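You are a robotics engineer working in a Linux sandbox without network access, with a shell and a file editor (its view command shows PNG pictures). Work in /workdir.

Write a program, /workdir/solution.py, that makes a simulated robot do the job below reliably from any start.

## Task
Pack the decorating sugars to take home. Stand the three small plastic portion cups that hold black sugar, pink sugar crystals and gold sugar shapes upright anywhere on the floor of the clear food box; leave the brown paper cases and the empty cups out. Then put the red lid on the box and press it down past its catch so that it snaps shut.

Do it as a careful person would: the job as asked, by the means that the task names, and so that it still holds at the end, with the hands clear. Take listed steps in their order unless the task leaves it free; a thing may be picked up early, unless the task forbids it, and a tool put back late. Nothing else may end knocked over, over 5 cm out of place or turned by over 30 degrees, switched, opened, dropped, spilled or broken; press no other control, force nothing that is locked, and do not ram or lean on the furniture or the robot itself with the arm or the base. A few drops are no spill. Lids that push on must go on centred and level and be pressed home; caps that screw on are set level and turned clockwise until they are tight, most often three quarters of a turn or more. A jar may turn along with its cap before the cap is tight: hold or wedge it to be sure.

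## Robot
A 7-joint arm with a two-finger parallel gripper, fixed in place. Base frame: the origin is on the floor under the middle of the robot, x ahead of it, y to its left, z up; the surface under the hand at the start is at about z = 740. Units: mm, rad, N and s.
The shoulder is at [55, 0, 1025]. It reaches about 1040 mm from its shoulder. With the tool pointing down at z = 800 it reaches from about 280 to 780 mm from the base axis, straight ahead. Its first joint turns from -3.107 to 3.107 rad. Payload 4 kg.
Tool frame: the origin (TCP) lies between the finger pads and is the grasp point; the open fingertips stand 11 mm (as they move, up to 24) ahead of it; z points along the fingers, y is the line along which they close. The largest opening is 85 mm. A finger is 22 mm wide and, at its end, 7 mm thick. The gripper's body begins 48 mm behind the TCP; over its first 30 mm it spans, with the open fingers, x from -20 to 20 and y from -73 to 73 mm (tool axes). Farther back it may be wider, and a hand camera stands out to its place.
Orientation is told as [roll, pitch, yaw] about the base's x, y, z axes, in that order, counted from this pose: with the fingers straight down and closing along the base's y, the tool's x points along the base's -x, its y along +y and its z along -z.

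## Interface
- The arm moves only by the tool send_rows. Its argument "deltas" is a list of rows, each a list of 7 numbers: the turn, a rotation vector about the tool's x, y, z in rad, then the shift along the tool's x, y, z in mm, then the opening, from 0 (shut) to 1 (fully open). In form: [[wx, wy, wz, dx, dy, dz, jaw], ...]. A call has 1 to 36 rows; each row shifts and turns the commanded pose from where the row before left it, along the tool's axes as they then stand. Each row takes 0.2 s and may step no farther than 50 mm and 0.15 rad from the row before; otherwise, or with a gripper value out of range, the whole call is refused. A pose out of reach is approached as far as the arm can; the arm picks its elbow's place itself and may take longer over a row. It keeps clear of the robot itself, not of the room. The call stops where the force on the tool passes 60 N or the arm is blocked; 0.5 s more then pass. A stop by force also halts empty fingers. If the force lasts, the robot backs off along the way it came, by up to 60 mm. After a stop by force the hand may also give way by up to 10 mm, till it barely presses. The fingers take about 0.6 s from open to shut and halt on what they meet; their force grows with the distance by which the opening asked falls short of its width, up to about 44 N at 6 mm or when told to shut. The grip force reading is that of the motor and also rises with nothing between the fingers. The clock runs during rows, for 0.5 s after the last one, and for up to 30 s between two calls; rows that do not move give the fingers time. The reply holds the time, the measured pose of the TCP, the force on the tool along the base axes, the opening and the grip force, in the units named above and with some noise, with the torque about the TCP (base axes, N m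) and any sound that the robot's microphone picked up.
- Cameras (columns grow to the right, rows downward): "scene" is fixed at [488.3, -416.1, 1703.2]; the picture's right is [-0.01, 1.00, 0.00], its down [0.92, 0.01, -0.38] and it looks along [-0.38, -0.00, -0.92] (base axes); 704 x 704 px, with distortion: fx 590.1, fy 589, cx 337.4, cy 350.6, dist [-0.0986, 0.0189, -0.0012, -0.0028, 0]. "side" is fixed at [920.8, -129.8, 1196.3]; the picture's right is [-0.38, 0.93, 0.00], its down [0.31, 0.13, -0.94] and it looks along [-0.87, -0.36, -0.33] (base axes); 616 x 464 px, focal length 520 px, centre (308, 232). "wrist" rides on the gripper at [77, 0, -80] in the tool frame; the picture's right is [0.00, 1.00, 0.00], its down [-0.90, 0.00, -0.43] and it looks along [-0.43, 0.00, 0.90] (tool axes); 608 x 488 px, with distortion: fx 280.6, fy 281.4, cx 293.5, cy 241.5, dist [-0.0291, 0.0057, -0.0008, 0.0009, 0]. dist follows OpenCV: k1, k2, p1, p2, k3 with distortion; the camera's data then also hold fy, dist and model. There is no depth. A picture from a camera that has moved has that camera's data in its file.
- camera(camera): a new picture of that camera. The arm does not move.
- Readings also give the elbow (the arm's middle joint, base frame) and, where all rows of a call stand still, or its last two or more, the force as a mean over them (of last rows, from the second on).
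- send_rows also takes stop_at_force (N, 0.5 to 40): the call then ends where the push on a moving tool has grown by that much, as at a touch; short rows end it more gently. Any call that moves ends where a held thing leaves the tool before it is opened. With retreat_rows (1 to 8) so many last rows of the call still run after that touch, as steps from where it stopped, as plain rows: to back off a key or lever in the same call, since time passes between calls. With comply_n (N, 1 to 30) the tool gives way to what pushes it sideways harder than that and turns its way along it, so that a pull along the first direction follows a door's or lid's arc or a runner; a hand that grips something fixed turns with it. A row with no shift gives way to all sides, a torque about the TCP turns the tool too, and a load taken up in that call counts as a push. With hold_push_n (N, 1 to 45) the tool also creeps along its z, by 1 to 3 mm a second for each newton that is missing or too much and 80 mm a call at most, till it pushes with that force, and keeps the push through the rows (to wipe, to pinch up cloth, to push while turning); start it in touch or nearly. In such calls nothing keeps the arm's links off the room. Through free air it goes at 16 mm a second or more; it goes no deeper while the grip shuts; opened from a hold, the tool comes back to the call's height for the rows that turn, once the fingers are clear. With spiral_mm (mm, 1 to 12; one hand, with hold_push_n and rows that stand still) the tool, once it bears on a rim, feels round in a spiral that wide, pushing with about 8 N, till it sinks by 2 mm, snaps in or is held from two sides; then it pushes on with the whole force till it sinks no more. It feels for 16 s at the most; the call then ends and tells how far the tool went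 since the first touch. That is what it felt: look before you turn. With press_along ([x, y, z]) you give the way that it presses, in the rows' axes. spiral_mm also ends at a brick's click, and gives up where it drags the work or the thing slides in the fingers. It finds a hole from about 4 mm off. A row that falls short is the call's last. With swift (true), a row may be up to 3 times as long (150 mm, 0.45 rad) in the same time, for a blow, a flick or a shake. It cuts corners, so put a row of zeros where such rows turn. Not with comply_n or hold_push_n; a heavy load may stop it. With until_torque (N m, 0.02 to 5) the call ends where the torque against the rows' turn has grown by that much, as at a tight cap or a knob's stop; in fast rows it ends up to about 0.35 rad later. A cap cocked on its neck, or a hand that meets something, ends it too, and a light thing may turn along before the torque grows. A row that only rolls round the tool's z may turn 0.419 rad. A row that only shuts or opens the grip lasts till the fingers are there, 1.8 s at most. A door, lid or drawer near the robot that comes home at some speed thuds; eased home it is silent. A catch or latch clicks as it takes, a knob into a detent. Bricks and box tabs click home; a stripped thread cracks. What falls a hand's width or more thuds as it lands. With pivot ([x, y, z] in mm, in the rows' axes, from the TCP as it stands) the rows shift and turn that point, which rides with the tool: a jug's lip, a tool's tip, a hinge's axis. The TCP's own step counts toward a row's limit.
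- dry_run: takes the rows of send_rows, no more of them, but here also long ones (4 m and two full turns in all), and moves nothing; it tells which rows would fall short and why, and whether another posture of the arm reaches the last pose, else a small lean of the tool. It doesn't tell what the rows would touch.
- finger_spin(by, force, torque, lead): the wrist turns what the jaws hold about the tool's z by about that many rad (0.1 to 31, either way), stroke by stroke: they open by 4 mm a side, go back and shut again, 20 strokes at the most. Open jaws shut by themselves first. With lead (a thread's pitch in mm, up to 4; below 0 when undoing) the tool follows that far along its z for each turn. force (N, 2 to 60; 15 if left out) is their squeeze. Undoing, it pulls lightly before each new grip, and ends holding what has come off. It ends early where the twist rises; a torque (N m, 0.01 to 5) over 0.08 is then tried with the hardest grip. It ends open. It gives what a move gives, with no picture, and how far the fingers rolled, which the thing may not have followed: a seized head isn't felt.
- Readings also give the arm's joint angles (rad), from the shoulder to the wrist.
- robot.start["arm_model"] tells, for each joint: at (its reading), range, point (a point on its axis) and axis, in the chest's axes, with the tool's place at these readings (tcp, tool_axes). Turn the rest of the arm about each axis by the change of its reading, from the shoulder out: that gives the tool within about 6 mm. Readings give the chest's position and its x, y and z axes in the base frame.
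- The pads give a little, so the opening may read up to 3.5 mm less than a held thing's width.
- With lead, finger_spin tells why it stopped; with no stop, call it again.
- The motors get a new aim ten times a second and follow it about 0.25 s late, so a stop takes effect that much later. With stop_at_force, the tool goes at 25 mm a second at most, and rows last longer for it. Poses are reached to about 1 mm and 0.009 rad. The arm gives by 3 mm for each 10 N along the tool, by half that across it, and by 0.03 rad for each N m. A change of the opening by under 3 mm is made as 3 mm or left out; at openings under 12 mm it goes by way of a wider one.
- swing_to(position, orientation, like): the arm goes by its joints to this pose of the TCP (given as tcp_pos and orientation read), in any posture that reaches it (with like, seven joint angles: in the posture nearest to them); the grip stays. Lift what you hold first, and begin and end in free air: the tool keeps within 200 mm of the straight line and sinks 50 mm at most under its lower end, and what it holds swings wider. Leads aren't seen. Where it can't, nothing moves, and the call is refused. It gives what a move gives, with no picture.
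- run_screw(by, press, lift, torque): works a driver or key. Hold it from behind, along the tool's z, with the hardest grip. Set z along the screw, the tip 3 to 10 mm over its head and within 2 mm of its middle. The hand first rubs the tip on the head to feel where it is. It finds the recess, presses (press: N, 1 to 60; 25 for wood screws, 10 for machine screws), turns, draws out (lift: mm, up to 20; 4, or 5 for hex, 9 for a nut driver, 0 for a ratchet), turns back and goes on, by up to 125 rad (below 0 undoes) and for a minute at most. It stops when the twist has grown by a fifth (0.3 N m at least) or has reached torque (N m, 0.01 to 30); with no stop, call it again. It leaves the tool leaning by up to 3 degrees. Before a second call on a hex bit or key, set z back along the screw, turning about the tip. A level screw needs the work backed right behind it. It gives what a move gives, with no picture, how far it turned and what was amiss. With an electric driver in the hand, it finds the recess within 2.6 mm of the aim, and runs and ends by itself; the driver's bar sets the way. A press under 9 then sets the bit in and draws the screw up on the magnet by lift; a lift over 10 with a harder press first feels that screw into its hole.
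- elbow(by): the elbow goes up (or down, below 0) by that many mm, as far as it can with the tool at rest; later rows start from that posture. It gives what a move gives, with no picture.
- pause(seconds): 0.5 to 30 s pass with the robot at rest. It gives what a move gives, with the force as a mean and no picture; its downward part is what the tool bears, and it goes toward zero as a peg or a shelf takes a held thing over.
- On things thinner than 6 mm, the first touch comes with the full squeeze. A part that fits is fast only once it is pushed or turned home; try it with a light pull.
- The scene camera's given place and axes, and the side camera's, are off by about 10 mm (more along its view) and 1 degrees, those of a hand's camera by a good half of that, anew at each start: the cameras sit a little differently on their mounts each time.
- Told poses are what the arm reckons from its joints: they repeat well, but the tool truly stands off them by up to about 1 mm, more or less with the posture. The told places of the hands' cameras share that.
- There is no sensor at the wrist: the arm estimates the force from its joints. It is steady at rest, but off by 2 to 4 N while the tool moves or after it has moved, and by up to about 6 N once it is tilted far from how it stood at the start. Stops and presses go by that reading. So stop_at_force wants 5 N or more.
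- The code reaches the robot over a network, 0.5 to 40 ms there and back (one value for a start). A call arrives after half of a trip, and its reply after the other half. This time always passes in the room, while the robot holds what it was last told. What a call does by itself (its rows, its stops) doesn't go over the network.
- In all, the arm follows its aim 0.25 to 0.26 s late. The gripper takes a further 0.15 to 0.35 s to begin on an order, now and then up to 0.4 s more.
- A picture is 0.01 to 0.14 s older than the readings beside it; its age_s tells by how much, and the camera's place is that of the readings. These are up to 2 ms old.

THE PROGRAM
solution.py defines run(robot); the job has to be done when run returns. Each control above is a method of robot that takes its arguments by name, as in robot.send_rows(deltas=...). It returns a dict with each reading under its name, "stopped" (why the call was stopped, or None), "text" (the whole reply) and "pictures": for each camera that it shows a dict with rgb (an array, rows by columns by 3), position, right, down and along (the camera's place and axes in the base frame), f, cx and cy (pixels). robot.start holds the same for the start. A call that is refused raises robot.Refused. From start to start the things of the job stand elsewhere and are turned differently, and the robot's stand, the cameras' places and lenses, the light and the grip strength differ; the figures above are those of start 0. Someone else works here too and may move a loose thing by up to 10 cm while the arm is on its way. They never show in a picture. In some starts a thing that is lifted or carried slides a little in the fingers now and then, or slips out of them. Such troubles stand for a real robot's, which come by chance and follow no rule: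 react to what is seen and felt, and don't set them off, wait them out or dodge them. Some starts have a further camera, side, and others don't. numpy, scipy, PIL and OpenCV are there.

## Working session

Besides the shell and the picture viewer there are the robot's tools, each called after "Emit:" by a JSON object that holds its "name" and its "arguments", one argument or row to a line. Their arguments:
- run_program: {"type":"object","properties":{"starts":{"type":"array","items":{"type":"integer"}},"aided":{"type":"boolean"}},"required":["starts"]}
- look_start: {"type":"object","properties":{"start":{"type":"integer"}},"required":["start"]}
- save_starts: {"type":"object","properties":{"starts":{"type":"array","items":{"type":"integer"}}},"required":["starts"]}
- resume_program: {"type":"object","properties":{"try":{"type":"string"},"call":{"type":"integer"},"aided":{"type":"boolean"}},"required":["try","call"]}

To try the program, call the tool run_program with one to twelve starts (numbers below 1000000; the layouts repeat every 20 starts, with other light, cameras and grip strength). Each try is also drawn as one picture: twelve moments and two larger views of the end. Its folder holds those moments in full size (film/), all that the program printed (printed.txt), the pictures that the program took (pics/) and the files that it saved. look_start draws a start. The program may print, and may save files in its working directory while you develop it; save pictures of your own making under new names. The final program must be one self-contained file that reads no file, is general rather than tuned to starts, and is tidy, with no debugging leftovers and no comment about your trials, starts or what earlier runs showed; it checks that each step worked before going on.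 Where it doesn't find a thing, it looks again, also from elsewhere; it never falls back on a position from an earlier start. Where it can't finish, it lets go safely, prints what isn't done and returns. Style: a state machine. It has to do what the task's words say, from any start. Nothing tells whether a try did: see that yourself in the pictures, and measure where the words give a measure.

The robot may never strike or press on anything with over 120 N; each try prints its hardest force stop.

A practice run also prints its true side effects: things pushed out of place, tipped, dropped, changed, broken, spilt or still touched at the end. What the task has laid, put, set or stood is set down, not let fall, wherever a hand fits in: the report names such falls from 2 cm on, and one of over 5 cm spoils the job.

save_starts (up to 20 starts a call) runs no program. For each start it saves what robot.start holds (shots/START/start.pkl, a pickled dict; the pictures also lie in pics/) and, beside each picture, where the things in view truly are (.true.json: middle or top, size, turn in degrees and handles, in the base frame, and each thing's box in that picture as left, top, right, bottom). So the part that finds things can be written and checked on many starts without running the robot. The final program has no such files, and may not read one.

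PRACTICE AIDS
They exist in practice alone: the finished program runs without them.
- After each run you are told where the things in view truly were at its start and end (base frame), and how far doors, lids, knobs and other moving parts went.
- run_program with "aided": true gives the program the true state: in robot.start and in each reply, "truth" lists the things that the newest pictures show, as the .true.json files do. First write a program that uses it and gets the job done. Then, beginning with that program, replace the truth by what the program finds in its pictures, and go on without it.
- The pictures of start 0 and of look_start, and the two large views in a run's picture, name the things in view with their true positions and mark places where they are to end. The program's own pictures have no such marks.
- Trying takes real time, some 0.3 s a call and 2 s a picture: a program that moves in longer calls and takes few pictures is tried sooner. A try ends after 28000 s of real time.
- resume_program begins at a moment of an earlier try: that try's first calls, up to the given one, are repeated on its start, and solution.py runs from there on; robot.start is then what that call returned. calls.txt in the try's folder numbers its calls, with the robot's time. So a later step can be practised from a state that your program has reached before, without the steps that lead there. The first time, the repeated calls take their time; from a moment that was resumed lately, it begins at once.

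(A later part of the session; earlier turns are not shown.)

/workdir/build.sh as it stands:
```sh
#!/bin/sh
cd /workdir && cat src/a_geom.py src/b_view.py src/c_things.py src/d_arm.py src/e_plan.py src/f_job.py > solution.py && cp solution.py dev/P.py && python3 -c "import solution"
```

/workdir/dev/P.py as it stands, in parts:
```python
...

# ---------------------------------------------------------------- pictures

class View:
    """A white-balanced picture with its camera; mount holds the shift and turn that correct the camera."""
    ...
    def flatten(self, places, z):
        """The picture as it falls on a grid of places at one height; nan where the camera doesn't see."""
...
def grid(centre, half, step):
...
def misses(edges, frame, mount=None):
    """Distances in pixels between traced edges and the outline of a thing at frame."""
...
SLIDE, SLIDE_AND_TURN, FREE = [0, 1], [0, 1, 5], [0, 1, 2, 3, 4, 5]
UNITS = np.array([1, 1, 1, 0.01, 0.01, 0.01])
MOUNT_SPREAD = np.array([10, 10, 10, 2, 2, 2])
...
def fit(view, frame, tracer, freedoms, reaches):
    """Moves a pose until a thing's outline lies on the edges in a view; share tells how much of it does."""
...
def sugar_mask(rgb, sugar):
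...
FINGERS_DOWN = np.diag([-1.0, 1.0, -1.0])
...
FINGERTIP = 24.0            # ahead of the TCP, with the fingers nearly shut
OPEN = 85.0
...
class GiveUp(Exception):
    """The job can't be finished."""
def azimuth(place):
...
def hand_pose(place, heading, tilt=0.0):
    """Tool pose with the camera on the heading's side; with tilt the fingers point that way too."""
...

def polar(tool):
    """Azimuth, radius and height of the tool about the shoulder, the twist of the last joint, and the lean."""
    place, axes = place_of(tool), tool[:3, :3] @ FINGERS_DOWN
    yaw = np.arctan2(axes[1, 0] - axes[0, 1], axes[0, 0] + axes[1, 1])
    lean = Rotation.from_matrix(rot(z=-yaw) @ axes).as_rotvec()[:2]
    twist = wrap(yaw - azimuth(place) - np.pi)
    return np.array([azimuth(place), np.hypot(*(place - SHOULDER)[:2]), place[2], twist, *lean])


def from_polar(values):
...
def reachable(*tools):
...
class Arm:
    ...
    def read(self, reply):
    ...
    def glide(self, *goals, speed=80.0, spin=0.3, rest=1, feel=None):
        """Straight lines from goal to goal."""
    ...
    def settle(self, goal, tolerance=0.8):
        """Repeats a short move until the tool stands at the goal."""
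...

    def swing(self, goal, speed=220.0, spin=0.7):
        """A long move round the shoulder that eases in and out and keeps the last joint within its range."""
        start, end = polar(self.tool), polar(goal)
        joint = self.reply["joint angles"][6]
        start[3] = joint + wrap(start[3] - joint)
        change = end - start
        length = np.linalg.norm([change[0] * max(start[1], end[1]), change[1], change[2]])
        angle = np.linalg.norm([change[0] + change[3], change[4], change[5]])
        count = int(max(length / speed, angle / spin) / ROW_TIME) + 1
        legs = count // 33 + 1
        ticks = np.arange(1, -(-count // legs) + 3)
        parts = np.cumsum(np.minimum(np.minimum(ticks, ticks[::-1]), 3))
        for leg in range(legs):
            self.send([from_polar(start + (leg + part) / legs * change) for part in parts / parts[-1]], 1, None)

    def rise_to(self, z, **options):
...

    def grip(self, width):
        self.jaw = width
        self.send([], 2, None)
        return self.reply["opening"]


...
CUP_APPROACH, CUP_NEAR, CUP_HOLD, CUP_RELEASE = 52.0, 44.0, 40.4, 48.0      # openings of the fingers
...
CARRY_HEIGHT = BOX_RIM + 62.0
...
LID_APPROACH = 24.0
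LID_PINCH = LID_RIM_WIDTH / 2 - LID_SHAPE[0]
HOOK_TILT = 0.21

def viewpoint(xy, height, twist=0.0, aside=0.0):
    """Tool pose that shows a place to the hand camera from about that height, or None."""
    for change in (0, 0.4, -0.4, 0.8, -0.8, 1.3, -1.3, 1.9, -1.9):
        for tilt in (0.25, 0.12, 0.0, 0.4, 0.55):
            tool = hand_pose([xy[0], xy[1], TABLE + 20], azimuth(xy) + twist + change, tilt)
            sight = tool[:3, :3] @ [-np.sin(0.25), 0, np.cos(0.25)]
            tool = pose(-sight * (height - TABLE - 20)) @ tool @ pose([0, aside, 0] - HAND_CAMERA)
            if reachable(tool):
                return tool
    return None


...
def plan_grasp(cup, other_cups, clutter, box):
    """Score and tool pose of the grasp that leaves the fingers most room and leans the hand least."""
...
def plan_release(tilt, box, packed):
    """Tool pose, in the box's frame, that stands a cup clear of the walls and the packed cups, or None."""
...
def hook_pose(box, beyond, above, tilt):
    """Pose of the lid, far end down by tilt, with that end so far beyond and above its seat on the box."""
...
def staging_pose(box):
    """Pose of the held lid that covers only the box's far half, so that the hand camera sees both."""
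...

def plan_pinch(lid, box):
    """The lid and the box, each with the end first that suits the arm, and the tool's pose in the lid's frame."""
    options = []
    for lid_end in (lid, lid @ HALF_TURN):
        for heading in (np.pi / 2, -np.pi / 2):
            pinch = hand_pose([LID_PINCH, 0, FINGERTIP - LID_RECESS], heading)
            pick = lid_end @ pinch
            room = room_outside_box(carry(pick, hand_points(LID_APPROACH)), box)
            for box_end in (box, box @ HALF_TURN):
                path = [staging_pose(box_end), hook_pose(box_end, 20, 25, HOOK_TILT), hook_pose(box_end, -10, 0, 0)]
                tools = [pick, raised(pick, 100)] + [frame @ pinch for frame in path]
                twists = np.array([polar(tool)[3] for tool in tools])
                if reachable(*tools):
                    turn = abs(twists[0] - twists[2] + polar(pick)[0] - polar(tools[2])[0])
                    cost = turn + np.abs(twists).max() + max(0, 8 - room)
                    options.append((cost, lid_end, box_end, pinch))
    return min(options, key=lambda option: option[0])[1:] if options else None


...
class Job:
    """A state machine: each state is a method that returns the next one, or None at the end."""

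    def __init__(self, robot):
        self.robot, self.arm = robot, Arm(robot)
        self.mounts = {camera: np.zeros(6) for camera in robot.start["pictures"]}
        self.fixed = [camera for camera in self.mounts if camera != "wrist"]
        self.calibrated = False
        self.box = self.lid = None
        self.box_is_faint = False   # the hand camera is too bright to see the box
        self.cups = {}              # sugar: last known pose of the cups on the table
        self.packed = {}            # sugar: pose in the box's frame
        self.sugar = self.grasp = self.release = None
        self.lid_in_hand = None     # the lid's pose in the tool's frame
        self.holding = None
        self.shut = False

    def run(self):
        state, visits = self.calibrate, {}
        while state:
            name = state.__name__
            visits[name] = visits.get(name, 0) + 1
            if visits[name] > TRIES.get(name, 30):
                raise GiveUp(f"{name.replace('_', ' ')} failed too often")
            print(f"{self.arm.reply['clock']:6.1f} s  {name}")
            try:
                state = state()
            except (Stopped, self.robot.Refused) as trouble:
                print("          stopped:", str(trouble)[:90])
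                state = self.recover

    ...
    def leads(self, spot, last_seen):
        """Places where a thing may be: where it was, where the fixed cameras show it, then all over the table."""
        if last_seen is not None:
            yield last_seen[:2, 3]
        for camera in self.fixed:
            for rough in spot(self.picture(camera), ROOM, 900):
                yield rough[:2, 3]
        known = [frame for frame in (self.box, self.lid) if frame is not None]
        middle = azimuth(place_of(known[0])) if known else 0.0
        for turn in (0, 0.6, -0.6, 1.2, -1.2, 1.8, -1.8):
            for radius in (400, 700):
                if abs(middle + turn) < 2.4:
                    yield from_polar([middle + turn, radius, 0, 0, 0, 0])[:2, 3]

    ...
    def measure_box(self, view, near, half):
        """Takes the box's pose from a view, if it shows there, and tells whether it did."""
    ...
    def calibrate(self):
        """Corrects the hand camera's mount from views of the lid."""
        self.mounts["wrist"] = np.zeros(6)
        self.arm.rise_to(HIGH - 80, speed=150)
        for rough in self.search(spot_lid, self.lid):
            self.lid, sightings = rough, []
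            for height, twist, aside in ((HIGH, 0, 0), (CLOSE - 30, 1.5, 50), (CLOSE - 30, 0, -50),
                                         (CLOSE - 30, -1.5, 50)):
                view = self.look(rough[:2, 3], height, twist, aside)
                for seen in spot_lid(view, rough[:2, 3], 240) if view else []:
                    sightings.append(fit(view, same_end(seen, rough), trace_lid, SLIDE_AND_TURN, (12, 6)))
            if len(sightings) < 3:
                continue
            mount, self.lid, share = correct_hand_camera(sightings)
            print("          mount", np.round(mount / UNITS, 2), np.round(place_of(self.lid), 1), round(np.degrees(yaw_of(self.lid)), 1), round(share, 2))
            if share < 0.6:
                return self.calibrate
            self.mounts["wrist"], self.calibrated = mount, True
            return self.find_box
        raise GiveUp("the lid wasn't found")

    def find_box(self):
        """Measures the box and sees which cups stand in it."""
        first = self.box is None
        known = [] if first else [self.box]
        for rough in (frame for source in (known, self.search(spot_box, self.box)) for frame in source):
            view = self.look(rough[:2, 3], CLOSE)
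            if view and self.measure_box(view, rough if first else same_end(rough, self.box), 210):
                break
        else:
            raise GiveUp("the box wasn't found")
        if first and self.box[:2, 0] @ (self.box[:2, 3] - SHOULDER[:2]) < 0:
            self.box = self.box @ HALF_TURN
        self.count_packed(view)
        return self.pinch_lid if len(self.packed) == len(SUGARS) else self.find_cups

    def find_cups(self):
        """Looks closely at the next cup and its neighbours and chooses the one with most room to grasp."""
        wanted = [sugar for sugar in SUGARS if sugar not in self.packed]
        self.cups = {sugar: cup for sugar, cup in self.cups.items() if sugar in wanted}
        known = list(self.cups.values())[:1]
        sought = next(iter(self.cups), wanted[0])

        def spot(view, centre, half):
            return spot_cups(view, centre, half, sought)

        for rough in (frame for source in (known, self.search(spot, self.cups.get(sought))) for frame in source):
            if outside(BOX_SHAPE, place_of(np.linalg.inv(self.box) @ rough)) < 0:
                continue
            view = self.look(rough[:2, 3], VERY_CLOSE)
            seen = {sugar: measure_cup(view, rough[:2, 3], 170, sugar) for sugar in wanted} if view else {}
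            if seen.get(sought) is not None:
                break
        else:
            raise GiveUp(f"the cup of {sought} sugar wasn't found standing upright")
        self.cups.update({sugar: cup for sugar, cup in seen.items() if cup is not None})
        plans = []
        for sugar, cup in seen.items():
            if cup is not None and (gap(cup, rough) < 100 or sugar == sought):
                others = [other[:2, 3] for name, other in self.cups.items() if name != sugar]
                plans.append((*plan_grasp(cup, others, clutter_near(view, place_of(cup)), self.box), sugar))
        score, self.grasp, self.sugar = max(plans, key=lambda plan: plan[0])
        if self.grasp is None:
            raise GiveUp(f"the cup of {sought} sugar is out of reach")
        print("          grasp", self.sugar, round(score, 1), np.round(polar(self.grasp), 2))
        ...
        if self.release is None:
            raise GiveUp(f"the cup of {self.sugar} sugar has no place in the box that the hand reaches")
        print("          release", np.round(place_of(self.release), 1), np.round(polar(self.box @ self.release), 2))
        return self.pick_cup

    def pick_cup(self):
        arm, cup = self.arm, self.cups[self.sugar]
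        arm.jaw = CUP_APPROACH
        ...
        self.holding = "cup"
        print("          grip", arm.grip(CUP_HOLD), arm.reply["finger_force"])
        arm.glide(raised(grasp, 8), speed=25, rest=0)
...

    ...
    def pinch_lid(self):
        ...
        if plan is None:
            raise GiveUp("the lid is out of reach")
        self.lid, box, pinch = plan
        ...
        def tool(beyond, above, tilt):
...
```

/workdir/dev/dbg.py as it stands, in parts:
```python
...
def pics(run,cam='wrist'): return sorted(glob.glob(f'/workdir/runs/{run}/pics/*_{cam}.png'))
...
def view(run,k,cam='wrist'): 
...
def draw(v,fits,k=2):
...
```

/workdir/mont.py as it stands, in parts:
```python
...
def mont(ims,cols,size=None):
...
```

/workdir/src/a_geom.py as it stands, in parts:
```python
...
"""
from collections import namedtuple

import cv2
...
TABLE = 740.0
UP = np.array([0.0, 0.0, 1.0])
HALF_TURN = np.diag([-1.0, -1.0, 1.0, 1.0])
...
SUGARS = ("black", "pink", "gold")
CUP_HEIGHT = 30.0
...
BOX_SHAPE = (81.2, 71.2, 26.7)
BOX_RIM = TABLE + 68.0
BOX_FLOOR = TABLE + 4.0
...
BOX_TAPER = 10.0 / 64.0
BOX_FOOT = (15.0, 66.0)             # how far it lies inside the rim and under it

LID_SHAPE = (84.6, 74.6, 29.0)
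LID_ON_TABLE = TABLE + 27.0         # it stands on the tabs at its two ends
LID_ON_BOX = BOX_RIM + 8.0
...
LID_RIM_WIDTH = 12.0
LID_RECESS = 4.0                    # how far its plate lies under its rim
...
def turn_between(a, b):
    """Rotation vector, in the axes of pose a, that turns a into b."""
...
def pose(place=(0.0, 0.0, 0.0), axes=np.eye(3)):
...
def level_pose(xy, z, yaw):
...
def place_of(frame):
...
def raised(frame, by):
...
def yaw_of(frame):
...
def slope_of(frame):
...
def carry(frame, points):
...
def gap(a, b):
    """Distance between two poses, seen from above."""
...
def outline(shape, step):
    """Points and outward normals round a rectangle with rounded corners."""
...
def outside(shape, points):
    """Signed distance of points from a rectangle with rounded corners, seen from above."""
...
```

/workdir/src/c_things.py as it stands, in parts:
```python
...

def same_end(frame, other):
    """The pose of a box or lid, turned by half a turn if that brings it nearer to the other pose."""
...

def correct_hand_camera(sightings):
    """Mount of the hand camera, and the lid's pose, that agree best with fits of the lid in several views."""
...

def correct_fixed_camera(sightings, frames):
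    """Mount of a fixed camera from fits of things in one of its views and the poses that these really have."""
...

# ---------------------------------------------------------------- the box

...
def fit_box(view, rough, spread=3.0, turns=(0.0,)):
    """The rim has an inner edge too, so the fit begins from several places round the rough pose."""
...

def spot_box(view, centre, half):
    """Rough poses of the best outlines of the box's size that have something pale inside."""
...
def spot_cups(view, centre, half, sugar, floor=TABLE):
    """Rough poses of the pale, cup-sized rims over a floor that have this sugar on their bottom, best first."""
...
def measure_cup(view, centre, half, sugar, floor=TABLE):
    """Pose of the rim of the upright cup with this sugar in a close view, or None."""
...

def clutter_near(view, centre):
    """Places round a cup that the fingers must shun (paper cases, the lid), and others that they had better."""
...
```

```bash
cd /workdir && sed -i 's/BOX_FOOT = (15.0, 66.0) /BOX_FOOT = (9.5, 66.0)  /' src/a_geom.py && ./build.sh && cat runs/017_start1/printed.txt | cut -c1-150 | head -70; cat > a.py <<'E'
import sys; sys.path.insert(0,'dev')
from dbg import *
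from P import *
ims=[]
for run in ('017_start0','017_start1'):
  for k,f in enumerate(pics(run)):
    v=view(run,k); T=tool(v)
    if not (815<T[2,3]<875): continue
    cup=pose(place_of(T)-3*UP)
    r=fit(v,cup,trace_cup,SLIDE,(8,3))
    g=grid(place_of(cup),12,1.5)
    col=[round(float(sugar_mask(v.flatten(g,cup[2,3]-24),s).mean()),2) for s in SUGARS]
    print(run,f[-13:-10],round(T[2,3]),round(r.share,2),np.round(place_of(r.frame)-place_of(cup),1),col)
    ims.append(draw(v,[r],1)[170:400,180:410])
cv2.imwrite('v/a.png',mont(ims,7))
E
python3 a.py
```

```text
   0.0 s  calibrate
          mount [4.54 0.33 0.72 0.35 0.36 0.42] [330.4 190.2 767. ] 90.0 1.0
  18.9 s  find_box
          box [327.6 -36.5 808. ] 131.4 0.98
          packed {}
  27.5 s  find_cups
          grasp pink 9.7 [-4.0000e-02  6.1586e+02  7.7300e+02  8.7000e-01  0.0000e+00  0.0000e+00]
          release [-10.  24. -31.] [-5.0000e-02  2.7932e+02  7.7700e+02  5.1000e-01  0.0000e+00  0.0000e+00]
  34.6 s  pick_cup
          again [0.3 0.4 0. ]
          grip 40.8 1.8
  45.1 s  carry_cup
          hover [0.8 0.5 0. ] 0.69 40.8 1.8
  48.7 s  stand_cup
  56.8 s  find_box
          box [327.8 -36.6 808. ] 131.3 0.98
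          packed {'pink': [-9.7, 23.3]}
  58.9 s  find_cups
          grasp black 9.9 [-1.1000e-01  5.9181e+02  7.7300e+02  2.6000e-01  0.0000e+00  0.0000e+00]
          release [  2. -24. -31.] [-2.1000e-01  2.5682e+02  7.7700e+02  6.7000e-01 -0.0000e+00  0.0000e+00]
  62.1 s  pick_cup
          again [-0.   0.2  0. ]
          grip 40.8 1.5
  71.8 s  carry_cup
          hover [0.  0.2 0. ] 0.79 40.8 1.2
  75.3 s  stand_cup
  83.6 s  find_box
          box [328.  -36.6 808. ] 131.3 0.98
          packed {'black': [2.7, -24.1], 'pink': [-9.7, 23.2]}
  85.7 s  find_cups
          grasp gold 10.0 [2.9000e-01 6.4088e+02 7.7300e+02 0.0000e+00 0.0000e+00 0.0000e+00]
          release [ 42.   2. -31.] [-2.2000e-01  3.0468e+02  7.7700e+02 -6.3000e-01 -0.0000e+00  0.0000e+00]
  93.4 s  pick_cup
          again [0.4 0.2 0. ]
          grip 40.8 1.4
 102.7 s  carry_cup
          hover [-0.1 -0.6  0. ] 0.54 41.2 2.1
 107.1 s  stand_cup
 115.2 s  find_box
          box [327.7 -36.9 808. ] 131.4 0.98
          packed {'black': [2.7, -24.1], 'pink': [-9.8, 23.2], 'gold': [42.5, 2.7]}
 117.7 s  pinch_lid
          again [ 0.5 -0.2  0. ] 0.89
          touch [-0.5  0.   0.1]
 128.9 s  carry_lid
 134.9 s  seat_lid
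          held [0.1 0.4 1.3] [-0.82 -0.06  0.17] 0.46
          box [ 0.1 -0.8  0. ] -0.04 0.52
          seat True [333.8 -42.5 817. ] 0.3
 146.3 s  press_lid
          lid [332.3 -41.6 816. ] 0.2 1.0
          touch 0.3
          pressed True 26.9 -1.5
          lid [332.2 -42.3 815. ] 0.2 1.0
017_start0 028 857 0.0 [0. 0. 0.] [0.0, 0.0, 0.0]
017_start0 030 823 0.0 [0. 0. 0.] [0.02, 0.0, 0.0]
017_start0 038 869 0.48 [-0.4  2.3  0. ] [0.72, 0.0, 0.0]
017_start0 041 870 0.33 [1.8 0.4 0. ] [0.62, 0.0, 0.0]
017_start0 058 858 0.27 [-0.5  0.5  0. ] [0.55, 0.0, 0.84]
017_start0 061 822 0.17 [0.5 1.2 0. ] [0.0, 0.32, 0.0]
017_start0 070 869 0.45 [0.4 0.8 0. ] [0.0, 0.63, 0.0]
017_start0 073 869 0.53 [0.8 0.5 0. ] [0.0, 0.62, 0.0]
017_start0 085 856 0.19 [0.5 1.5 0. ] [0.41, 0.0, 0.73]
017_start0 088 822 0.31 [-0.4 -0.8  0. ] [0.05, 0.0, 0.16]
017_start0 097 869 0.38 [-0.9  1.7  0. ] [0.18, 0.0, 0.61]
017_start0 100 870 0.38 [-1.2  1.7  0. ] [0.09, 0.0, 0.68]
017_start1 027 859 0.16 [-1.4 -0.8  0. ] [0.34, 0.02, 0.56]
017_start1 029 823 0.22 [-1.4  1.   0. ] [0.17, 0.0, 0.0]
017_start1 038 870 0.36 [-0.9  0.1  0. ] [0.0, 0.45, 0.0]
017_start1 040 870 0.36 [-0.4  0.1  0. ] [0.0, 0.45, 0.0]
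017_start1 053 858 0.16 [-0.8  1.6  0. ] [0.34, 0.02, 0.56]
017_start1 055 823 0.16 [-1.1 -1.   0. ] [0.06, 0.0, 0.08]
017_start1 063 870 0.62 [-0.3  0.3  0. ] [0.73, 0.0, 0.0]
017_start1 066 869 0.55 [-0.3 -0.   0. ] [0.73, 0.0, 0.0]
017_start1 082 858 0.0 [-0.1 -2.3  0. ] [0.75, 0.0, 0.0]
017_start1 084 822 0.0 [-1.2  0.4  0. ] [0.17, 0.0, 0.0]
017_start1 093 869 0.59 [-0.5  0.2  0. ] [0.07, 0.0, 0.39]
017_start1 095 869 0.31 [-2.   0.1  0. ] [0.04, 0.0, 0.45]
```

View /workdir/v/a.png

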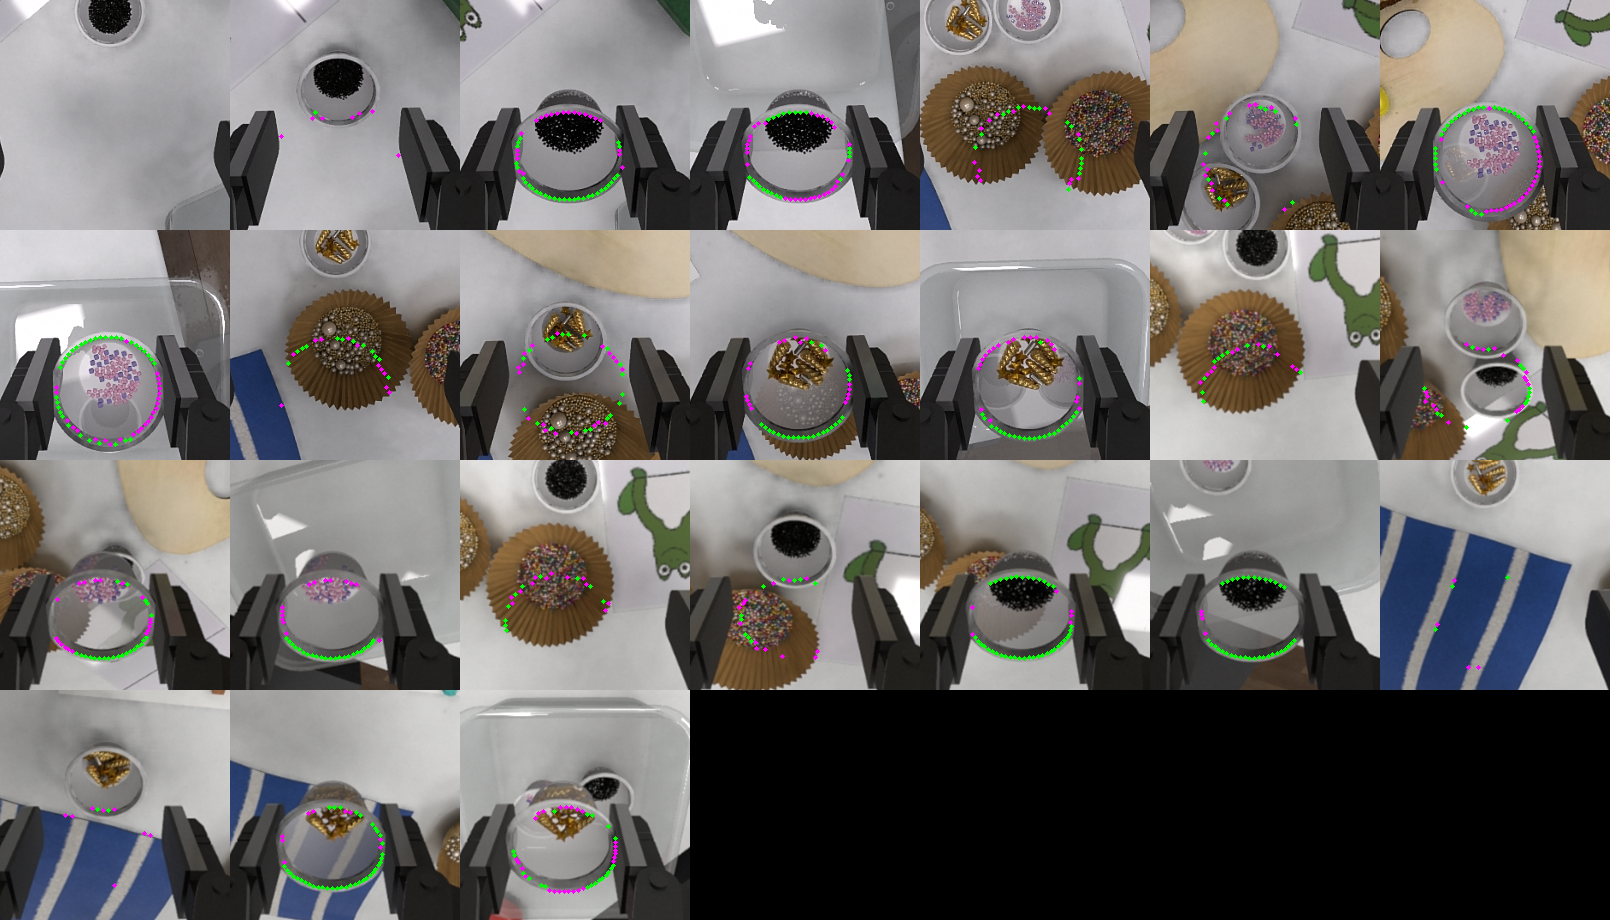

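```bash
cd /workdir && python3 - <<'E'
p='src/e_plan.py'; t=open(p).read()
t=t.replace('''def viewpoint(xy, height, twist=0.0, aside=0.0):
    """Tool pose that shows a place to the hand camera from about that height, or None."""
    for change in (0, 0.4, -0.4, 0.8, -0.8, 1.3, -1.3, 1.9, -1.9):
        for tilt in (0.25, 0.12, 0.0, 0.4, 0.55):
''','''def viewpoint(xy, height, twist, aside, tilts=(0.25, 0.12, 0.0, 0.4, 0.55)):
    """Tool pose that shows a place to the hand camera from about that height, or None."""
    for change in (0, 0.4, -0.4, 0.8, -0.8, 1.3, -1.3, 1.9, -1.9):
        for tilt in tilts:
''')
open(p,'w').write(t)
p='src/d_arm.py'; t=open(p).read()
t=t.replace('''def polar(tool):''','''def tilt_of(tool):
    return slope_of(tool @ pose(axes=FINGERS_DOWN))


def polar(tool):''')
open(p,'w').write(t)
p='src/c_things.py'; t=open(p).read()
t=t.replace('''def same_end(frame, other):''','''def measure_lid(view, centre):
    """Pose of the lid in a close view, or None: level on the table if that fits well, else any way."""
    for rough in spot_lid(view, centre, 240):
        level = fit(view, rough, trace_lid, SLIDE_AND_TURN, (12, 6, 2))
        if level.share > 0.8:
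            return level.frame
        starts = [seen @ level_pose((0, 0), 0, turn) for z in (LID_ON_TABLE, LID_ON_BOX)
                  for seen in spot_lid(view, centre, 240, z) for turn in (0, np.pi / 2)]
        free = max((fit(view, start, trace_lid, FREE, (24, 12, 6, 2)) for start in starts), key=lambda f: f.share)
        if free.share > 0.6:
            flat = abs(free.frame[2, 3] - LID_ON_TABLE) < 4 and slope_of(free.frame) < 0.05
            return level_pose(free.frame[:2, 3], LID_ON_TABLE, yaw_of(free.frame)) if flat else free.frame
    return None


def same_end(frame, other):''')
t=t.replace('''def spot_box(view, centre, half):''','''def measure_box(view, centre, half, least):
    """Pose of the box's rim, if at least that share of its outline shows, or None."""
    for rough in spot_box(view, centre, half):
        found = fit_box(view, rough)
        if found.share < 0.85:
            found = fit_box(view, rough, 12.0, (0, np.pi / 2))
        print("          box", place_of(found.frame), np.degrees([yaw_of(found.frame)]), round(found.share, 2))  #D
        if found.share > least:
            return found.frame
    return None


def spot_box(view, centre, half):''')
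t=t.replace('''def clutter_near(''','''def shows_held_cup(view, tool, sugar):
    places = grid(place_of(tool), 15, 1.5)
    print("          in hand", round(sugar_mask(view.flatten(places, tool[2, 3] - CUP_HEIGHT), sugar).mean(), 2))  #D
    return sugar_mask(view.flatten(places, tool[2, 3] - CUP_HEIGHT), sugar).mean() > 0.05


def clutter_near(''')
open(p,'w').write(t)
E
cat > src/f_job.py <<'E'
# ---------------------------------------------------------------- the job

HIGH, CLOSE, VERY_CLOSE = TABLE + 410.0, TABLE + 280.0, TABLE + 215.0       # heights of the hand camera
ROOM = np.array([300.0, 0.0])
PRESS_LIMIT = 52.0
TRIES = {"calibrate": 4, "find_box": 20, "find_cups": 14, "pinch_lid": 14, "seat_lid": 10, "press_lid": 5,
         "recover": 16}
np.set_printoptions(precision=1, suppress=True, linewidth=200)  #D


class Job:
    """A state machine: each state is a method that returns the next one, or None at the end."""

    def __init__(self, robot):
        self.robot, self.arm = robot, Arm(robot)
        self.mounts = {camera: np.zeros(6) for camera in robot.start["pictures"]}
        self.landmarks = {camera: [] for camera in self.mounts if camera != "wrist"}    # of the fixed cameras
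        self.calibrated = False
        self.glare = False          # the hand camera is so bright that the clear box may not show
        self.box = self.lid = None
        self.cups = {}              # sugar: last known pose of the cups on the table
        self.packed = {}            # sugar: pose in the box's frame
        self.sugar = self.grasp = self.release = None
        self.lid_home = None        # where the lid last lay on the table
        self.lid_in_hand = None     # the lid's pose in the tool's frame
        self.lid_bias = None        # what takes a free fit of the held lid to its real pose
        self.holding = None
        self.shut = False

    def run(self):
        state, visits = self.calibrate, Counter()
        while state:
            name = state.__name__
            visits[name] += 1
            if visits[name] > TRIES.get(name, 30):
                raise GiveUp(f"the step '{name}' failed too often")
            print(f"{self.arm.reply['clock']:6.1f} s  {name}")
            try:
                state = state()
            except (Stopped, self.robot.Refused) as trouble:
                print("          stopped:", trouble)
                if "left the tool" in str(trouble):
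                    self.holding = None
                state = self.recover

    # ---- looking

    def picture(self, camera="wrist"):
        view = View(self.robot.camera(camera=camera)["pictures"][camera], self.mounts[camera])
        self.glare = self.glare or (camera == "wrist" and view.washed_out)
        return view

    def travel(self, tool):
        """Goes to a pose in free air, making height before a long way."""
        if gap(tool, self.arm.tool) > 60:
            self.arm.rise_to(CARRY_HEIGHT, speed=150)
        self.arm.swing(tool, gently=self.holding is not None)

    def look(self, xy, height, twist=0.0, aside=0.0):
        """A view of a place with the hand camera, or None if the arm can't get there. A held thing stays level."""
        arm = self.arm
        if self.holding:
            aside = 150 * np.sign(self.lid_in_hand[1, 3]) if self.holding == "lid" else 0
            tool = viewpoint(xy, height + 50, polar(arm.tool)[3], aside, [tilt_of(arm.tool)])
        else:
            arm.jaw = OPEN
            tool = viewpoint(xy, height, twist, aside)
        if tool is None:
            return None
        self.travel(tool)
        return self.picture()

    def leads(self, spot, last_seen):
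        """Places where a thing may be: where it was, where the fixed cameras show it, then all over the table."""
        if last_seen is not None:
            yield last_seen[:2, 3]
        for camera in self.landmarks:
            for rough in spot(self.picture(camera), ROOM, 900):
                yield rough[:2, 3]
        middle = 0.0 if self.lid is None else azimuth(place_of(self.lid))
        for turn in (0, 0.6, -0.6, 1.2, -1.2, 1.8, -1.8):
            for radius in (400, 700):
                if abs(middle + turn) < 2.4:
                    yield from_polar([middle + turn, radius, 0, 0, 0, 0])[:2, 3]

    def search(self, spot, last_seen):
        """Yields a thing's last pose, then rough ones that the hand camera sees from high above all things."""
        if last_seen is not None:
            yield last_seen
        for xy in self.leads(spot, last_seen):
            self.arm.rise_to(min(HIGH - 100, self.arm.tool[2, 3] + 60), speed=150)
            view = self.look(xy, HIGH)
            if view is not None:
                yield from spot(view, xy, 300)[:2]

    def survey_box(self, cups):
        """Pose of the box from a fixed camera, corrected on the lid and the given cups, or None."""
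        arm = self.arm
        middle = azimuth(place_of(self.lid if self.box is None else self.box))
        for side in sorted((middle + 1.1, middle - 1.1), key=abs):
            arm.rise_to(HIGH - 130, speed=150)
            arm.swing(from_polar([np.clip(side, -2.5, 2.5), 300, HIGH - 80, 0, 0, 0]))
            for camera, landmarks in self.landmarks.items():
                view = self.picture(camera)
                landmarks += find_landmarks(view, self.lid, {**self.cups, **cups})
                if landmarks:
                    self.mounts[camera] = view.mount = correct_fixed_camera(landmarks)
                    print("          survey", camera, len(landmarks), view.mount / UNITS)  #D
                    box = measure_box(view, *((ROOM, 900) if self.box is None else (self.box[:2, 3], 300)), 0.6)
                    if box is not None:
                        return box
        return None

    def cups_in(self, view, box):
        """Poses of the cups that stand upright in the box."""
        found = {sugar: measure_cup(view, box[:2, 3], 85, sugar, BOX_FLOOR) for sugar in SUGARS}
        return {sugar: cup for sugar, cup in found.items()
                if cup is not None and outside(BOX_SHAPE, place_of(np.linalg.inv(box) @ cup)) < -15}

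    def box_still_there(self, view):
        """Tells whether the part of the box that shows past a held thing is where it was, and follows small shifts."""
        found = fit_box(view, self.box)
        print("          still", place_of(np.linalg.inv(self.box) @ found.frame)[:2], np.degrees([yaw_of(np.linalg.inv(self.box) @ found.frame)]), round(found.share, 2))  #D
        if found.share > (0.45 if view.washed_out else 0.3):
            self.box = found.frame
            return True
        return self.glare

    def lid_still_held(self, view):
        """Tells whether the lid sits well in the fingers, and follows small slides."""
        expected = self.arm.tool @ self.lid_in_hand
        found = fit(view, expected, trace_lid, FREE, (24, 12, 6, 2))
        now = found.frame @ self.lid_bias
        rim = outline(LID_SHAPE, 20.0)[0]
        print("          held", place_of(np.linalg.inv(expected) @ now), np.degrees(turn_between(expected, now)), round(found.share, 2), self.arm.reply["opening"])  #D
        if found.share > 0.25 and np.linalg.norm(carry(now, rim) - carry(expected, rim), axis=1).max() > 2.5:
            self.lid_in_hand = np.linalg.inv(self.arm.tool) @ now
        return found.share > 0.25 and tilt_of(self.lid_in_hand) < 0.15

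    def lid_is_on_box(self):
        return (abs(self.lid[2, 3] - LID_ON_BOX) < 4 and slope_of(self.lid) < 0.045
                and gap(self.lid, self.box) < 120)

    def locate_lid(self, height):
        for rough in self.search(spot_lid, self.lid):
            near = gap(rough, self.arm.tool) < 150
            view = self.look(rough[:2, 3], height, np.clip(polar(self.arm.tool)[3], -2, 2) if near else 0)
            found = measure_lid(view, rough[:2, 3]) if view else None
            if found is not None:
                self.lid = same_end(found, self.lid)
                print("          lid", place_of(self.lid), np.degrees([yaw_of(self.lid), slope_of(self.lid)]))  #D
                return
        raise GiveUp("the lid wasn't found")

    # ---- states: getting ready

    def calibrate(self):
        """Corrects the hand camera's mount from views of the lid."""
        self.arm.rise_to(HIGH - 80, speed=150)
        for rough in self.search(spot_lid, self.lid):
            self.lid, sightings = rough, []
            for height, twist, aside in ((HIGH, 0, 0), (CLOSE - 30, 1.5, 50), (CLOSE - 30, 0, -50),
                                         (CLOSE - 30, -1.5, 50)):
                view = self.look(rough[:2, 3], height, twist, aside)
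                for seen in spot_lid(view, rough[:2, 3], 240) if view else []:
                    self.lid = same_end(seen, rough)
                    sightings.append(fit(view, self.lid, trace_lid, SLIDE_AND_TURN, (12, 6)))
            if len(sightings) < 3:
                continue
            mount, lid, share = correct_hand_camera(sightings)
            print("          mount", np.round(mount / UNITS, 2).tolist(), place_of(lid), np.degrees([yaw_of(lid)]), round(share, 2), self.glare)  #D
            if share < 0.6:
                return self.calibrate
            self.mounts["wrist"], self.lid, self.calibrated = mount, lid, True
            return self.find_box
        raise GiveUp("the lid wasn't found")

    def find_box(self):
        first = self.box is None
        if first and self.glare:
            self.box = self.survey_box({})
        for rough in self.search(spot_box, self.box):
            view = self.look(rough[:2, 3], CLOSE)
            box = measure_box(view, rough[:2, 3], 210, 0.65) if view else None
            if box is None and view and self.glare and not self.holding:
                box = rough if first and rough is self.box else self.survey_box(self.cups_in(view, rough))
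            if box is not None:
                break
        else:
            raise GiveUp("the box wasn't found")
        self.box = same_end(box, level_pose((0, 0), 0, azimuth(place_of(box))) if first else self.box)
        if self.holding:
            return self.carry_cup if self.holding == "cup" else self.carry_lid
        expected, seen = set(self.packed) | ({self.sugar} - {None}), self.cups_in(view, self.box)
        for twist in (1.2, -1.2):
            if not expected <= set(seen):
                view = self.look(self.box[:2, 3], CLOSE - 30, twist)
                seen.update(self.cups_in(view, self.box) if view else {})
        self.packed, self.sugar = {sugar: np.linalg.inv(self.box) @ cup for sugar, cup in seen.items()}, None
        print("          packed", {s: np.round(c[:2, 3]).tolist() for s, c in self.packed.items()})  #D
        self.cups = {sugar: cup for sugar, cup in self.cups.items() if sugar not in self.packed}
        return self.pinch_lid if len(self.packed) == len(SUGARS) else self.find_cups

    # ---- states: the cups

    def find_cups(self):
        """Looks closely at the next cup and its neighbours and chooses the one with most room to grasp."""
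        wanted = [sugar for sugar in SUGARS if sugar not in self.packed]
        sought = next(iter(self.cups), wanted[0])

        def on_table(cup):
            return cup is not None and outside(BOX_SHAPE, place_of(np.linalg.inv(self.box) @ cup)) > 0

        for rough in filter(on_table, self.search(partial(spot_cups, sugar=sought), self.cups.get(sought))):
            view = self.look(rough[:2, 3], VERY_CLOSE)
            seen = {sugar: measure_cup(view, rough[:2, 3], 170, sugar) for sugar in wanted} if view else {}
            seen = {sugar: cup for sugar, cup in seen.items() if on_table(cup)}
            if sought in seen:
                break
        else:
            raise GiveUp(f"the cup of {sought} sugar wasn't found standing upright")
        self.cups.update(seen)
        if gap(seen[sought], rough) > 50:
            return self.find_cups
        plans = []
        for sugar, cup in seen.items():
            if gap(cup, rough) < 100:
                others = [other[:2, 3] for name, other in self.cups.items() if name != sugar]
                plans.append((*plan_grasp(cup, others, clutter_near(view, place_of(cup)), self.box), sugar))
        score, self.grasp, self.sugar = max(plans, key=lambda plan: plan[0])
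        if self.grasp is None:
            raise GiveUp(f"the cup of {sought} sugar is out of reach")
        print("          grasp", self.sugar, round(score, 1), round(tilt_of(self.grasp), 2))  #D
        return self.pick_cup

    def pick_cup(self):
        arm, cup = self.arm, self.cups[self.sugar]
        arm.jaw = CUP_APPROACH
        arm.swing(raised(self.grasp, 50))
        now = measure_cup(self.picture(), cup[:2, 3], 45, self.sugar)
        print("          again", None if now is None else place_of(now) - place_of(cup))  #D
        if now is None or gap(now, cup) > 4:
            return self.find_cups
        self.grasp = pose(place_of(now) - place_of(cup)) @ self.grasp
        arm.glide(raised(self.grasp, 25))
        arm.glide(self.grasp, speed=50)
        arm.settle(self.grasp)
        arm.grip(CUP_NEAR)
        self.holding = "cup"
        arm.grip(CUP_HOLD)
        print("          grip", arm.reply["opening"], arm.reply["finger_force"])  #D
        arm.glide(raised(self.grasp, 8), speed=25, rest=0)
        arm.rise_to(CARRY_HEIGHT)
        return self.carry_cup if shows_held_cup(self.picture(), arm.tool, self.sugar) else self.put_cup_back

    def carry_cup(self):
        self.release = plan_release(tilt_of(self.grasp), self.box, self.packed.values())
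        if self.release is None:
            raise GiveUp(f"the cup of {self.sugar} sugar has no place in the box that the hand reaches")
        goal = self.box @ self.release
        self.travel(raised(goal, CARRY_HEIGHT - goal[2, 3]))
        return self.stand_cup if self.box_still_there(self.picture()) else self.find_box

    def set_cup_down(self, goal):
        arm = self.arm
        arm.glide(raised(goal, 35))
        arm.glide(raised(goal, 6), speed=50)
        arm.glide(goal, speed=20)
        arm.grip(CUP_RELEASE)
        self.holding = None
        arm.glide(raised(goal, 30), speed=50, rest=0)
        arm.rise_to(CARRY_HEIGHT)

    def stand_cup(self):
        self.set_cup_down(self.box @ self.release)
        return self.find_box

    def put_cup_back(self):
        self.travel(raised(self.grasp, CARRY_HEIGHT - self.grasp[2, 3]))
        self.set_cup_down(self.grasp)
        return self.find_cups

    # ---- states: the lid

    def pinch_lid(self):
        """Takes the lid by the raised rim at one end: one finger in its recess, the other outside."""
        arm = self.arm
        self.locate_lid(CLOSE)
        if self.lid_is_on_box():
            return self.press_lid
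        plan = plan_pinch(self.lid, self.box)
        if plan is None:
            raise GiveUp("the lid is out of reach")
        self.lid, box, pinch = plan
        if box[:3, 0] @ self.box[:3, 0] < 0:
            self.box, self.packed = box, {sugar: HALF_TURN @ cup for sugar, cup in self.packed.items()}
        on_table = self.lid[2, 3] < LID_ON_TABLE + 1
        arm.jaw = LID_APPROACH
        arm.swing(self.lid @ raised(pinch, 90))
        now = fit(self.picture(), self.lid, trace_lid, SLIDE_AND_TURN if on_table else FREE, (6, 2))
        print("          again", place_of(now.frame) - place_of(self.lid), round(now.share, 2))  #D
        if now.share < 0.4:
            return self.pinch_lid
        self.lid = now.frame
        arm.glide(self.lid @ raised(pinch, 10))
        arm.settle(self.lid @ raised(pinch, 10))
        if on_table:
            self.lid_home = self.lid
            arm.glide(self.lid @ raised(pinch, -5), speed=10, feel=5)
            arm.glide(raised(arm.tool, -1.5), rest=0)
        else:
            arm.glide(self.lid @ raised(pinch, -1), speed=10, feel=5)
        if abs(arm.grip(0) - LID_RIM_WIDTH) > 3:
            print("          missed", arm.reply["opening"])  #D
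            return self.recover
        view = self.picture()
        self.lid = fit(view, self.lid, trace_lid, SLIDE_AND_TURN, (12, 6, 2)).frame
        self.lid_bias = np.linalg.inv(fit(view, self.lid, trace_lid, FREE, (12, 6, 2)).frame) @ self.lid
        self.holding, self.lid_in_hand = "lid", np.linalg.inv(arm.tool) @ self.lid
        print("          pinched", place_of(np.linalg.inv(now.frame) @ self.lid), np.degrees(turn_between(now.frame, self.lid)), "bias", place_of(self.lid_bias), np.degrees(turn_between(np.eye(4), self.lid_bias)), np.round(arm.tool[2, 3], 1))  #D
        if on_table:
            arm.glide(raised(arm.tool, 5), speed=25, rest=0)
            arm.glide(pose(way_clear(self.lid, self.box)) @ arm.tool, speed=25, rest=0)
        arm.rise_to(max(CARRY_HEIGHT + 8, arm.tool[2, 3] + 30), speed=50)
        return self.carry_lid if self.lid_still_held(self.picture()) else self.put_lid_back

    def lid_tool(self, lid):
        return lid @ np.linalg.inv(self.lid_in_hand)

    def carry_lid(self):
        goal = self.lid_tool(staging_pose(self.box))
        if not reachable(goal, self.lid_tool(hook_pose(self.box, 20, 25, HOOK_TILT))):
            return self.put_lid_back
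        self.lid = staging_pose(self.box)
        self.travel(goal)
        view = self.picture()
        if not self.lid_still_held(view):
            return self.put_lid_back
        return self.seat_lid if self.box_still_there(view) else self.find_box

    def seat_lid(self):
        """Hooks the far tab over the box's rim, draws it home, and lowers the near end past the rim."""
        arm = self.arm

        def tool(beyond, above, tilt):
            return self.lid_tool(hook_pose(self.box, beyond, above, tilt))

        def lid_now():
            return arm.tool @ self.lid_in_hand

        def seated():
            print("          near end", round(carry(lid_now(), np.array([-LID_SHAPE[0], 0, 0]))[2] - LID_ON_BOX, 1))  #D
            return carry(lid_now(), np.array([-LID_SHAPE[0], 0, 0]))[2] < LID_ON_BOX + 2.5

        drawn = -10 if self.glare else -7
        arm.glide(tool(20, 28, HOOK_TILT))
        arm.glide(tool(20, 3, HOOK_TILT), tool(6, 3, HOOK_TILT), speed=35)
        arm.glide(tool(drawn + 6, 3, HOOK_TILT), speed=20)
        levelling = [tool(drawn + 6 * part, 3, part * HOOK_TILT) for part in np.linspace(1, 0, 14)[1:]]
        arm.glide(*levelling, tool(drawn, -3, 0), speed=20, feel=6)
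        for side in (2, -2, 3, None):
            self.lid = lid_now()
            if seated():
                self.box = level_pose(self.lid[:2, 3], BOX_RIM, yaw_of(self.lid))
                self.open_from_lid()
                return self.press_lid
            if side is not None:
                shakes = ((0, side), (0, -side), (0, 0), (2, 0), (-1, 0))
                arm.glide(*[pose(self.box[:3, :3] @ [x, y, 1]) @ arm.tool for x, y in shakes], speed=10)
                level = level_pose(lid_now()[:2, 3], LID_ON_BOX - 3, yaw_of(lid_now()))
                arm.glide(self.lid_tool(level), speed=12, feel=6)
        self.box = level_pose(self.lid[:2, 3], BOX_RIM, yaw_of(self.box))
        self.unhook_lid()
        return self.put_lid_back if self.glare else self.carry_lid

    def unhook_lid(self):
        self.arm.glide(pose(self.box[:3, :3] @ [5, 0, 2]) @ self.arm.tool, speed=15)
        self.arm.rise_to(CARRY_HEIGHT + 8, speed=30)

    def open_from_lid(self):
        self.arm.grip(LID_APPROACH)
        self.holding = None
        self.arm.rise_to(CARRY_HEIGHT + 10)

    def put_lid_back(self):
        arm = self.arm
        goal = self.lid_home @ hand_pose([LID_PINCH, 0, FINGERTIP - LID_RECESS], yaw_of(np.linalg.inv(self.lid_in_hand)))
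        droop = -min(carry(goal @ self.lid_in_hand, outline(LID_SHAPE, 20.0)[0])[:, 2].min() - LID_ON_TABLE, 0)
        self.travel(raised(goal, CARRY_HEIGHT + 8 + droop - goal[2, 3]))
        self.lid = self.lid_home
        arm.glide(raised(goal, 15 + droop), speed=50)
        arm.glide(raised(goal, -2), speed=20, feel=6)
        self.open_from_lid()
        return self.find_box

    def press_lid(self):
        """Presses the lid's middle, then if need be its ends, with the shut fingers until it snaps."""
        arm = self.arm
        self.locate_lid(CLOSE + 30)
        if not self.lid_is_on_box():
            return self.pinch_lid
        arm.jaw = 0
        for along in (0, 50, -50):
            spot = self.lid @ pose([along, 0, 0])
            tool = from_polar([*polar(spot)[:2], LID_ON_BOX - LID_RECESS + FINGERTIP, polar(arm.tool)[3], 0, 0])
            arm.swing(raised(tool, 20))
            arm.glide(raised(tool, -6), speed=12, feel=5)
            print("          touch", round(arm.tool[2, 3] - tool[2, 3], 1))  #D
            if arm.tool[2, 3] > tool[2, 3] + 3:
                break
            self.shut = arm.press(PRESS_LIMIT, "snap")
            print("          pressed", self.shut, arm.reply["force"][2], round(arm.tool[2, 3] - tool[2, 3], 1))  #D
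            arm.glide(raised(tool, 35))
            if self.shut:
                break
        arm.rise_to(CARRY_HEIGHT + 10)
        return self.check_lid if self.shut else self.press_lid

    def check_lid(self):
        self.locate_lid(CLOSE + 30)
        self.shut = self.lid_is_on_box()
        return None if self.shut else self.pinch_lid

    # ---- trouble

    def recover(self):
        """After a move that ended early or a thing that slipped: gets clear and takes up the job again."""
        arm = self.arm
        if self.holding == "lid" and arm.reply["opening"] < 5:
            self.holding = None
        if self.holding is None:
            arm.grip(max(arm.jaw, LID_APPROACH if arm.jaw < CUP_HOLD else CUP_RELEASE))
        arm.rise_to(max(CARRY_HEIGHT + 10, min(arm.tool[2, 3] + 30, HIGH - 80)), speed=50)
        if not self.calibrated:
            return self.calibrate
        if self.holding:
            return self.carry_cup if self.holding == "cup" else self.carry_lid
        return self.pinch_lid if len(self.packed) == len(SUGARS) else self.find_box

    def let_go(self):
        """Puts back what the hand holds and lifts the hand clear."""
        try:
            if self.holding == "cup":
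                self.put_cup_back()
            elif self.holding == "lid":
                self.put_lid_back()
            self.arm.rise_to(CARRY_HEIGHT + 30)
        except (Stopped, self.robot.Refused) as trouble:
            print("The hand could not get clear:", trouble)


def run(robot):
    job = Job(robot)
    try:
        job.run()
        print("Done: the three cups are in the box and its lid has snapped shut.")
    except GiveUp as reason:
        job.let_go()
        missing = [f"the cup of {sugar} sugar is not packed" for sugar in SUGARS if sugar not in job.packed]
        print(f"Gave up, because {reason}. Not done:", "; ".join(missing + ["the lid is not shut"]))
E
python3 - <<'E'
p='/workdir/src/a_geom.py'; t=open(p).read()
t=t.replace("from collections import namedtuple\n","from collections import Counter, namedtuple\nfrom functools import partial\n"); open(p,'w').write(t)
p='/workdir/src/d_arm.py'; t=open(p).read()
t=t.replace('''    def swing(self, goal, speed=220.0, spin=0.7):
        """A long move round the shoulder that eases in and out and keeps the last joint within its range."""
''','''    def swing(self, goal, gently=False):
        """A long move round the shoulder that eases in and out and keeps the last joint within its range."""
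        speed, spin = (120.0, 0.42) if gently else (220.0, 0.7)
''')
t=t.replace('''    def grip(self, width):''','''    def press(self, limit, sound):
        """Pushes down in small steps, up to a force, and tells whether the sound was heard."""
        for _ in range(24):
            self.glide(raised(self.tool, -1.5), rest=2)
            if sound in str(self.reply.get("heard")):
                return True
            if self.reply["force"][2] > limit:
                break
        return False

    def grip(self, width):''')
open(p,'w').write(t)
p='/workdir/src/c_things.py'; t=open(p).read()
old=t[t.index('def correct_fixed_camera('):t.index('# ---------------------------------------------------------------- the box')]
t=t.replace(old,'')
t=t.rstrip('\n')+'''


# ---------------------------------------------------------------- the fixed cameras

def find_landmarks(view, lid, cups):
    """Pairs of edges in a fixed camera's view and the poses that the hand camera gave for the same things."""
    pairs = [(fit(view, same_end(rough, lid), trace_lid, SLIDE_AND_TURN, (6, 3, 2)), lid)
             for rough in spot_lid(view, lid[:2, 3], 150)]
    for sugar, cup in cups.items():
        pairs += [(fit(view, rough, trace_cup, SLIDE, (2, 2)), cup)
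                  for rough in spot_cups(view, cup[:2, 3], 60, sugar, cup[2, 3] - CUP_HEIGHT)[:1]]
    return [(found.edges, frame) for found, frame in pairs if found.share > 0.4 and gap(found.frame, frame) < 55]


def correct_fixed_camera(landmarks):
    def errors(values):
        return np.concatenate([misses(edges, frame, values * UNITS) for edges, frame in landmarks]
                              + [values / MOUNT_SPREAD])

    return least_squares(errors, np.zeros(6), loss="soft_l1", f_scale=0.5).x * UNITS


'''
open(p,'w').write(t)
p='/workdir/src/e_plan.py'; t=open(p).read()
t=t.replace('''def plan_pinch(''','''def way_clear(lid, box):
    """Level shift that takes a lid on the table out from under the box's rim."""
    away = (place_of(lid) - place_of(box)) * [1, 1, 0]
    rim = carry(np.linalg.inv(box) @ lid, outline(LID_SHAPE, 5.0)[0])
    return away / np.linalg.norm(away) * 1.4 * np.clip(6 - outside(BOX_SHAPE, rim).min(), 0, 20)


def plan_pinch(''')
open(p,'w').write(t)
E
cat > build.sh <<'E'
#!/bin/sh
# ./build.sh: with debug lines; ./build.sh final: without
cd /workdir && cat src/a_geom.py src/b_view.py src/c_things.py src/d_arm.py src/e_plan.py src/f_job.py > dev/P.py
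if [ "$1" = final ]; then grep -v '#D$' dev/P.py > solution.py; else cp dev/P.py solution.py; fi
python3 -c "import solution"
E
sed -i 's/m=re.findall(r.mount \\\[(.\*?)\\\].,t)\[-1\]/m=re.findall(r"mount \\[(.*?)\\]",t)[-1].replace(",", " ")/' dev/dbg.py; grep -n findall dev/dbg.py; ./build.sh; python3 -m pyflakes solution.py 2>&1 | head
```

```text
10:    t=open(f'/workdir/runs/{run}/printed.txt').read(); m=re.findall(r"mount \[(.*?)\]",t)[-1].replace(",", " ")
python3.13: No module named pyflakes
```

```bash
cd /workdir && python3 - <<'E'
p='src/f_job.py'; t=open(p).read()
def rep(a,b):
    global t
    assert t.count(a)==1,a
    t=t.replace(a,b)
rep('''                if "left the tool" in str(trouble):
                    self.holding = None
''','')
rep('''        if self.holding == "lid" and arm.reply["opening"] < 5:
            self.holding = None
''','''        if self.holding == "lid":
            self.lid = arm.tool @ self.lid_in_hand
        if "left the tool" in str(arm.reply["stopped"]) or arm.reply["opening"] < 5:
            self.holding = None
''')
rep('''        self.lid = staging_pose(self.box)
''','')
rep('''        return (abs(self.lid[2, 3] - LID_ON_BOX) < 4 and slope_of(self.lid) < 0.045
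                and gap(self.lid, self.box) < 120)
''','''        return abs(self.lid[2, 3] - LID_ON_BOX) < 4 and slope_of(self.lid) < 0.045
''')
rep('''self.mounts["wrist"], self.lid, self.calibrated = mount, lid, True''','''self.mounts["wrist"], self.calibrated = mount, True
            self.lid = self.lid_home = lid''')
rep('''find_landmarks(view, self.lid, {''','''find_landmarks(view, [] if landmarks else [self.lid], {''')
open(p,'w').write(t)
p='src/c_things.py'; t=open(p).read()
rep('def find_landmarks(view, lid, cups)','def find_landmarks(view, lids, cups)')
rep('for rough in spot_lid(view, lid[:2, 3], 150)]','for lid in lids for rough in spot_lid(view, lid[:2, 3], 150)]')
open(p,'w').write(t)
E
./build.sh
```

```text
(no output)
```

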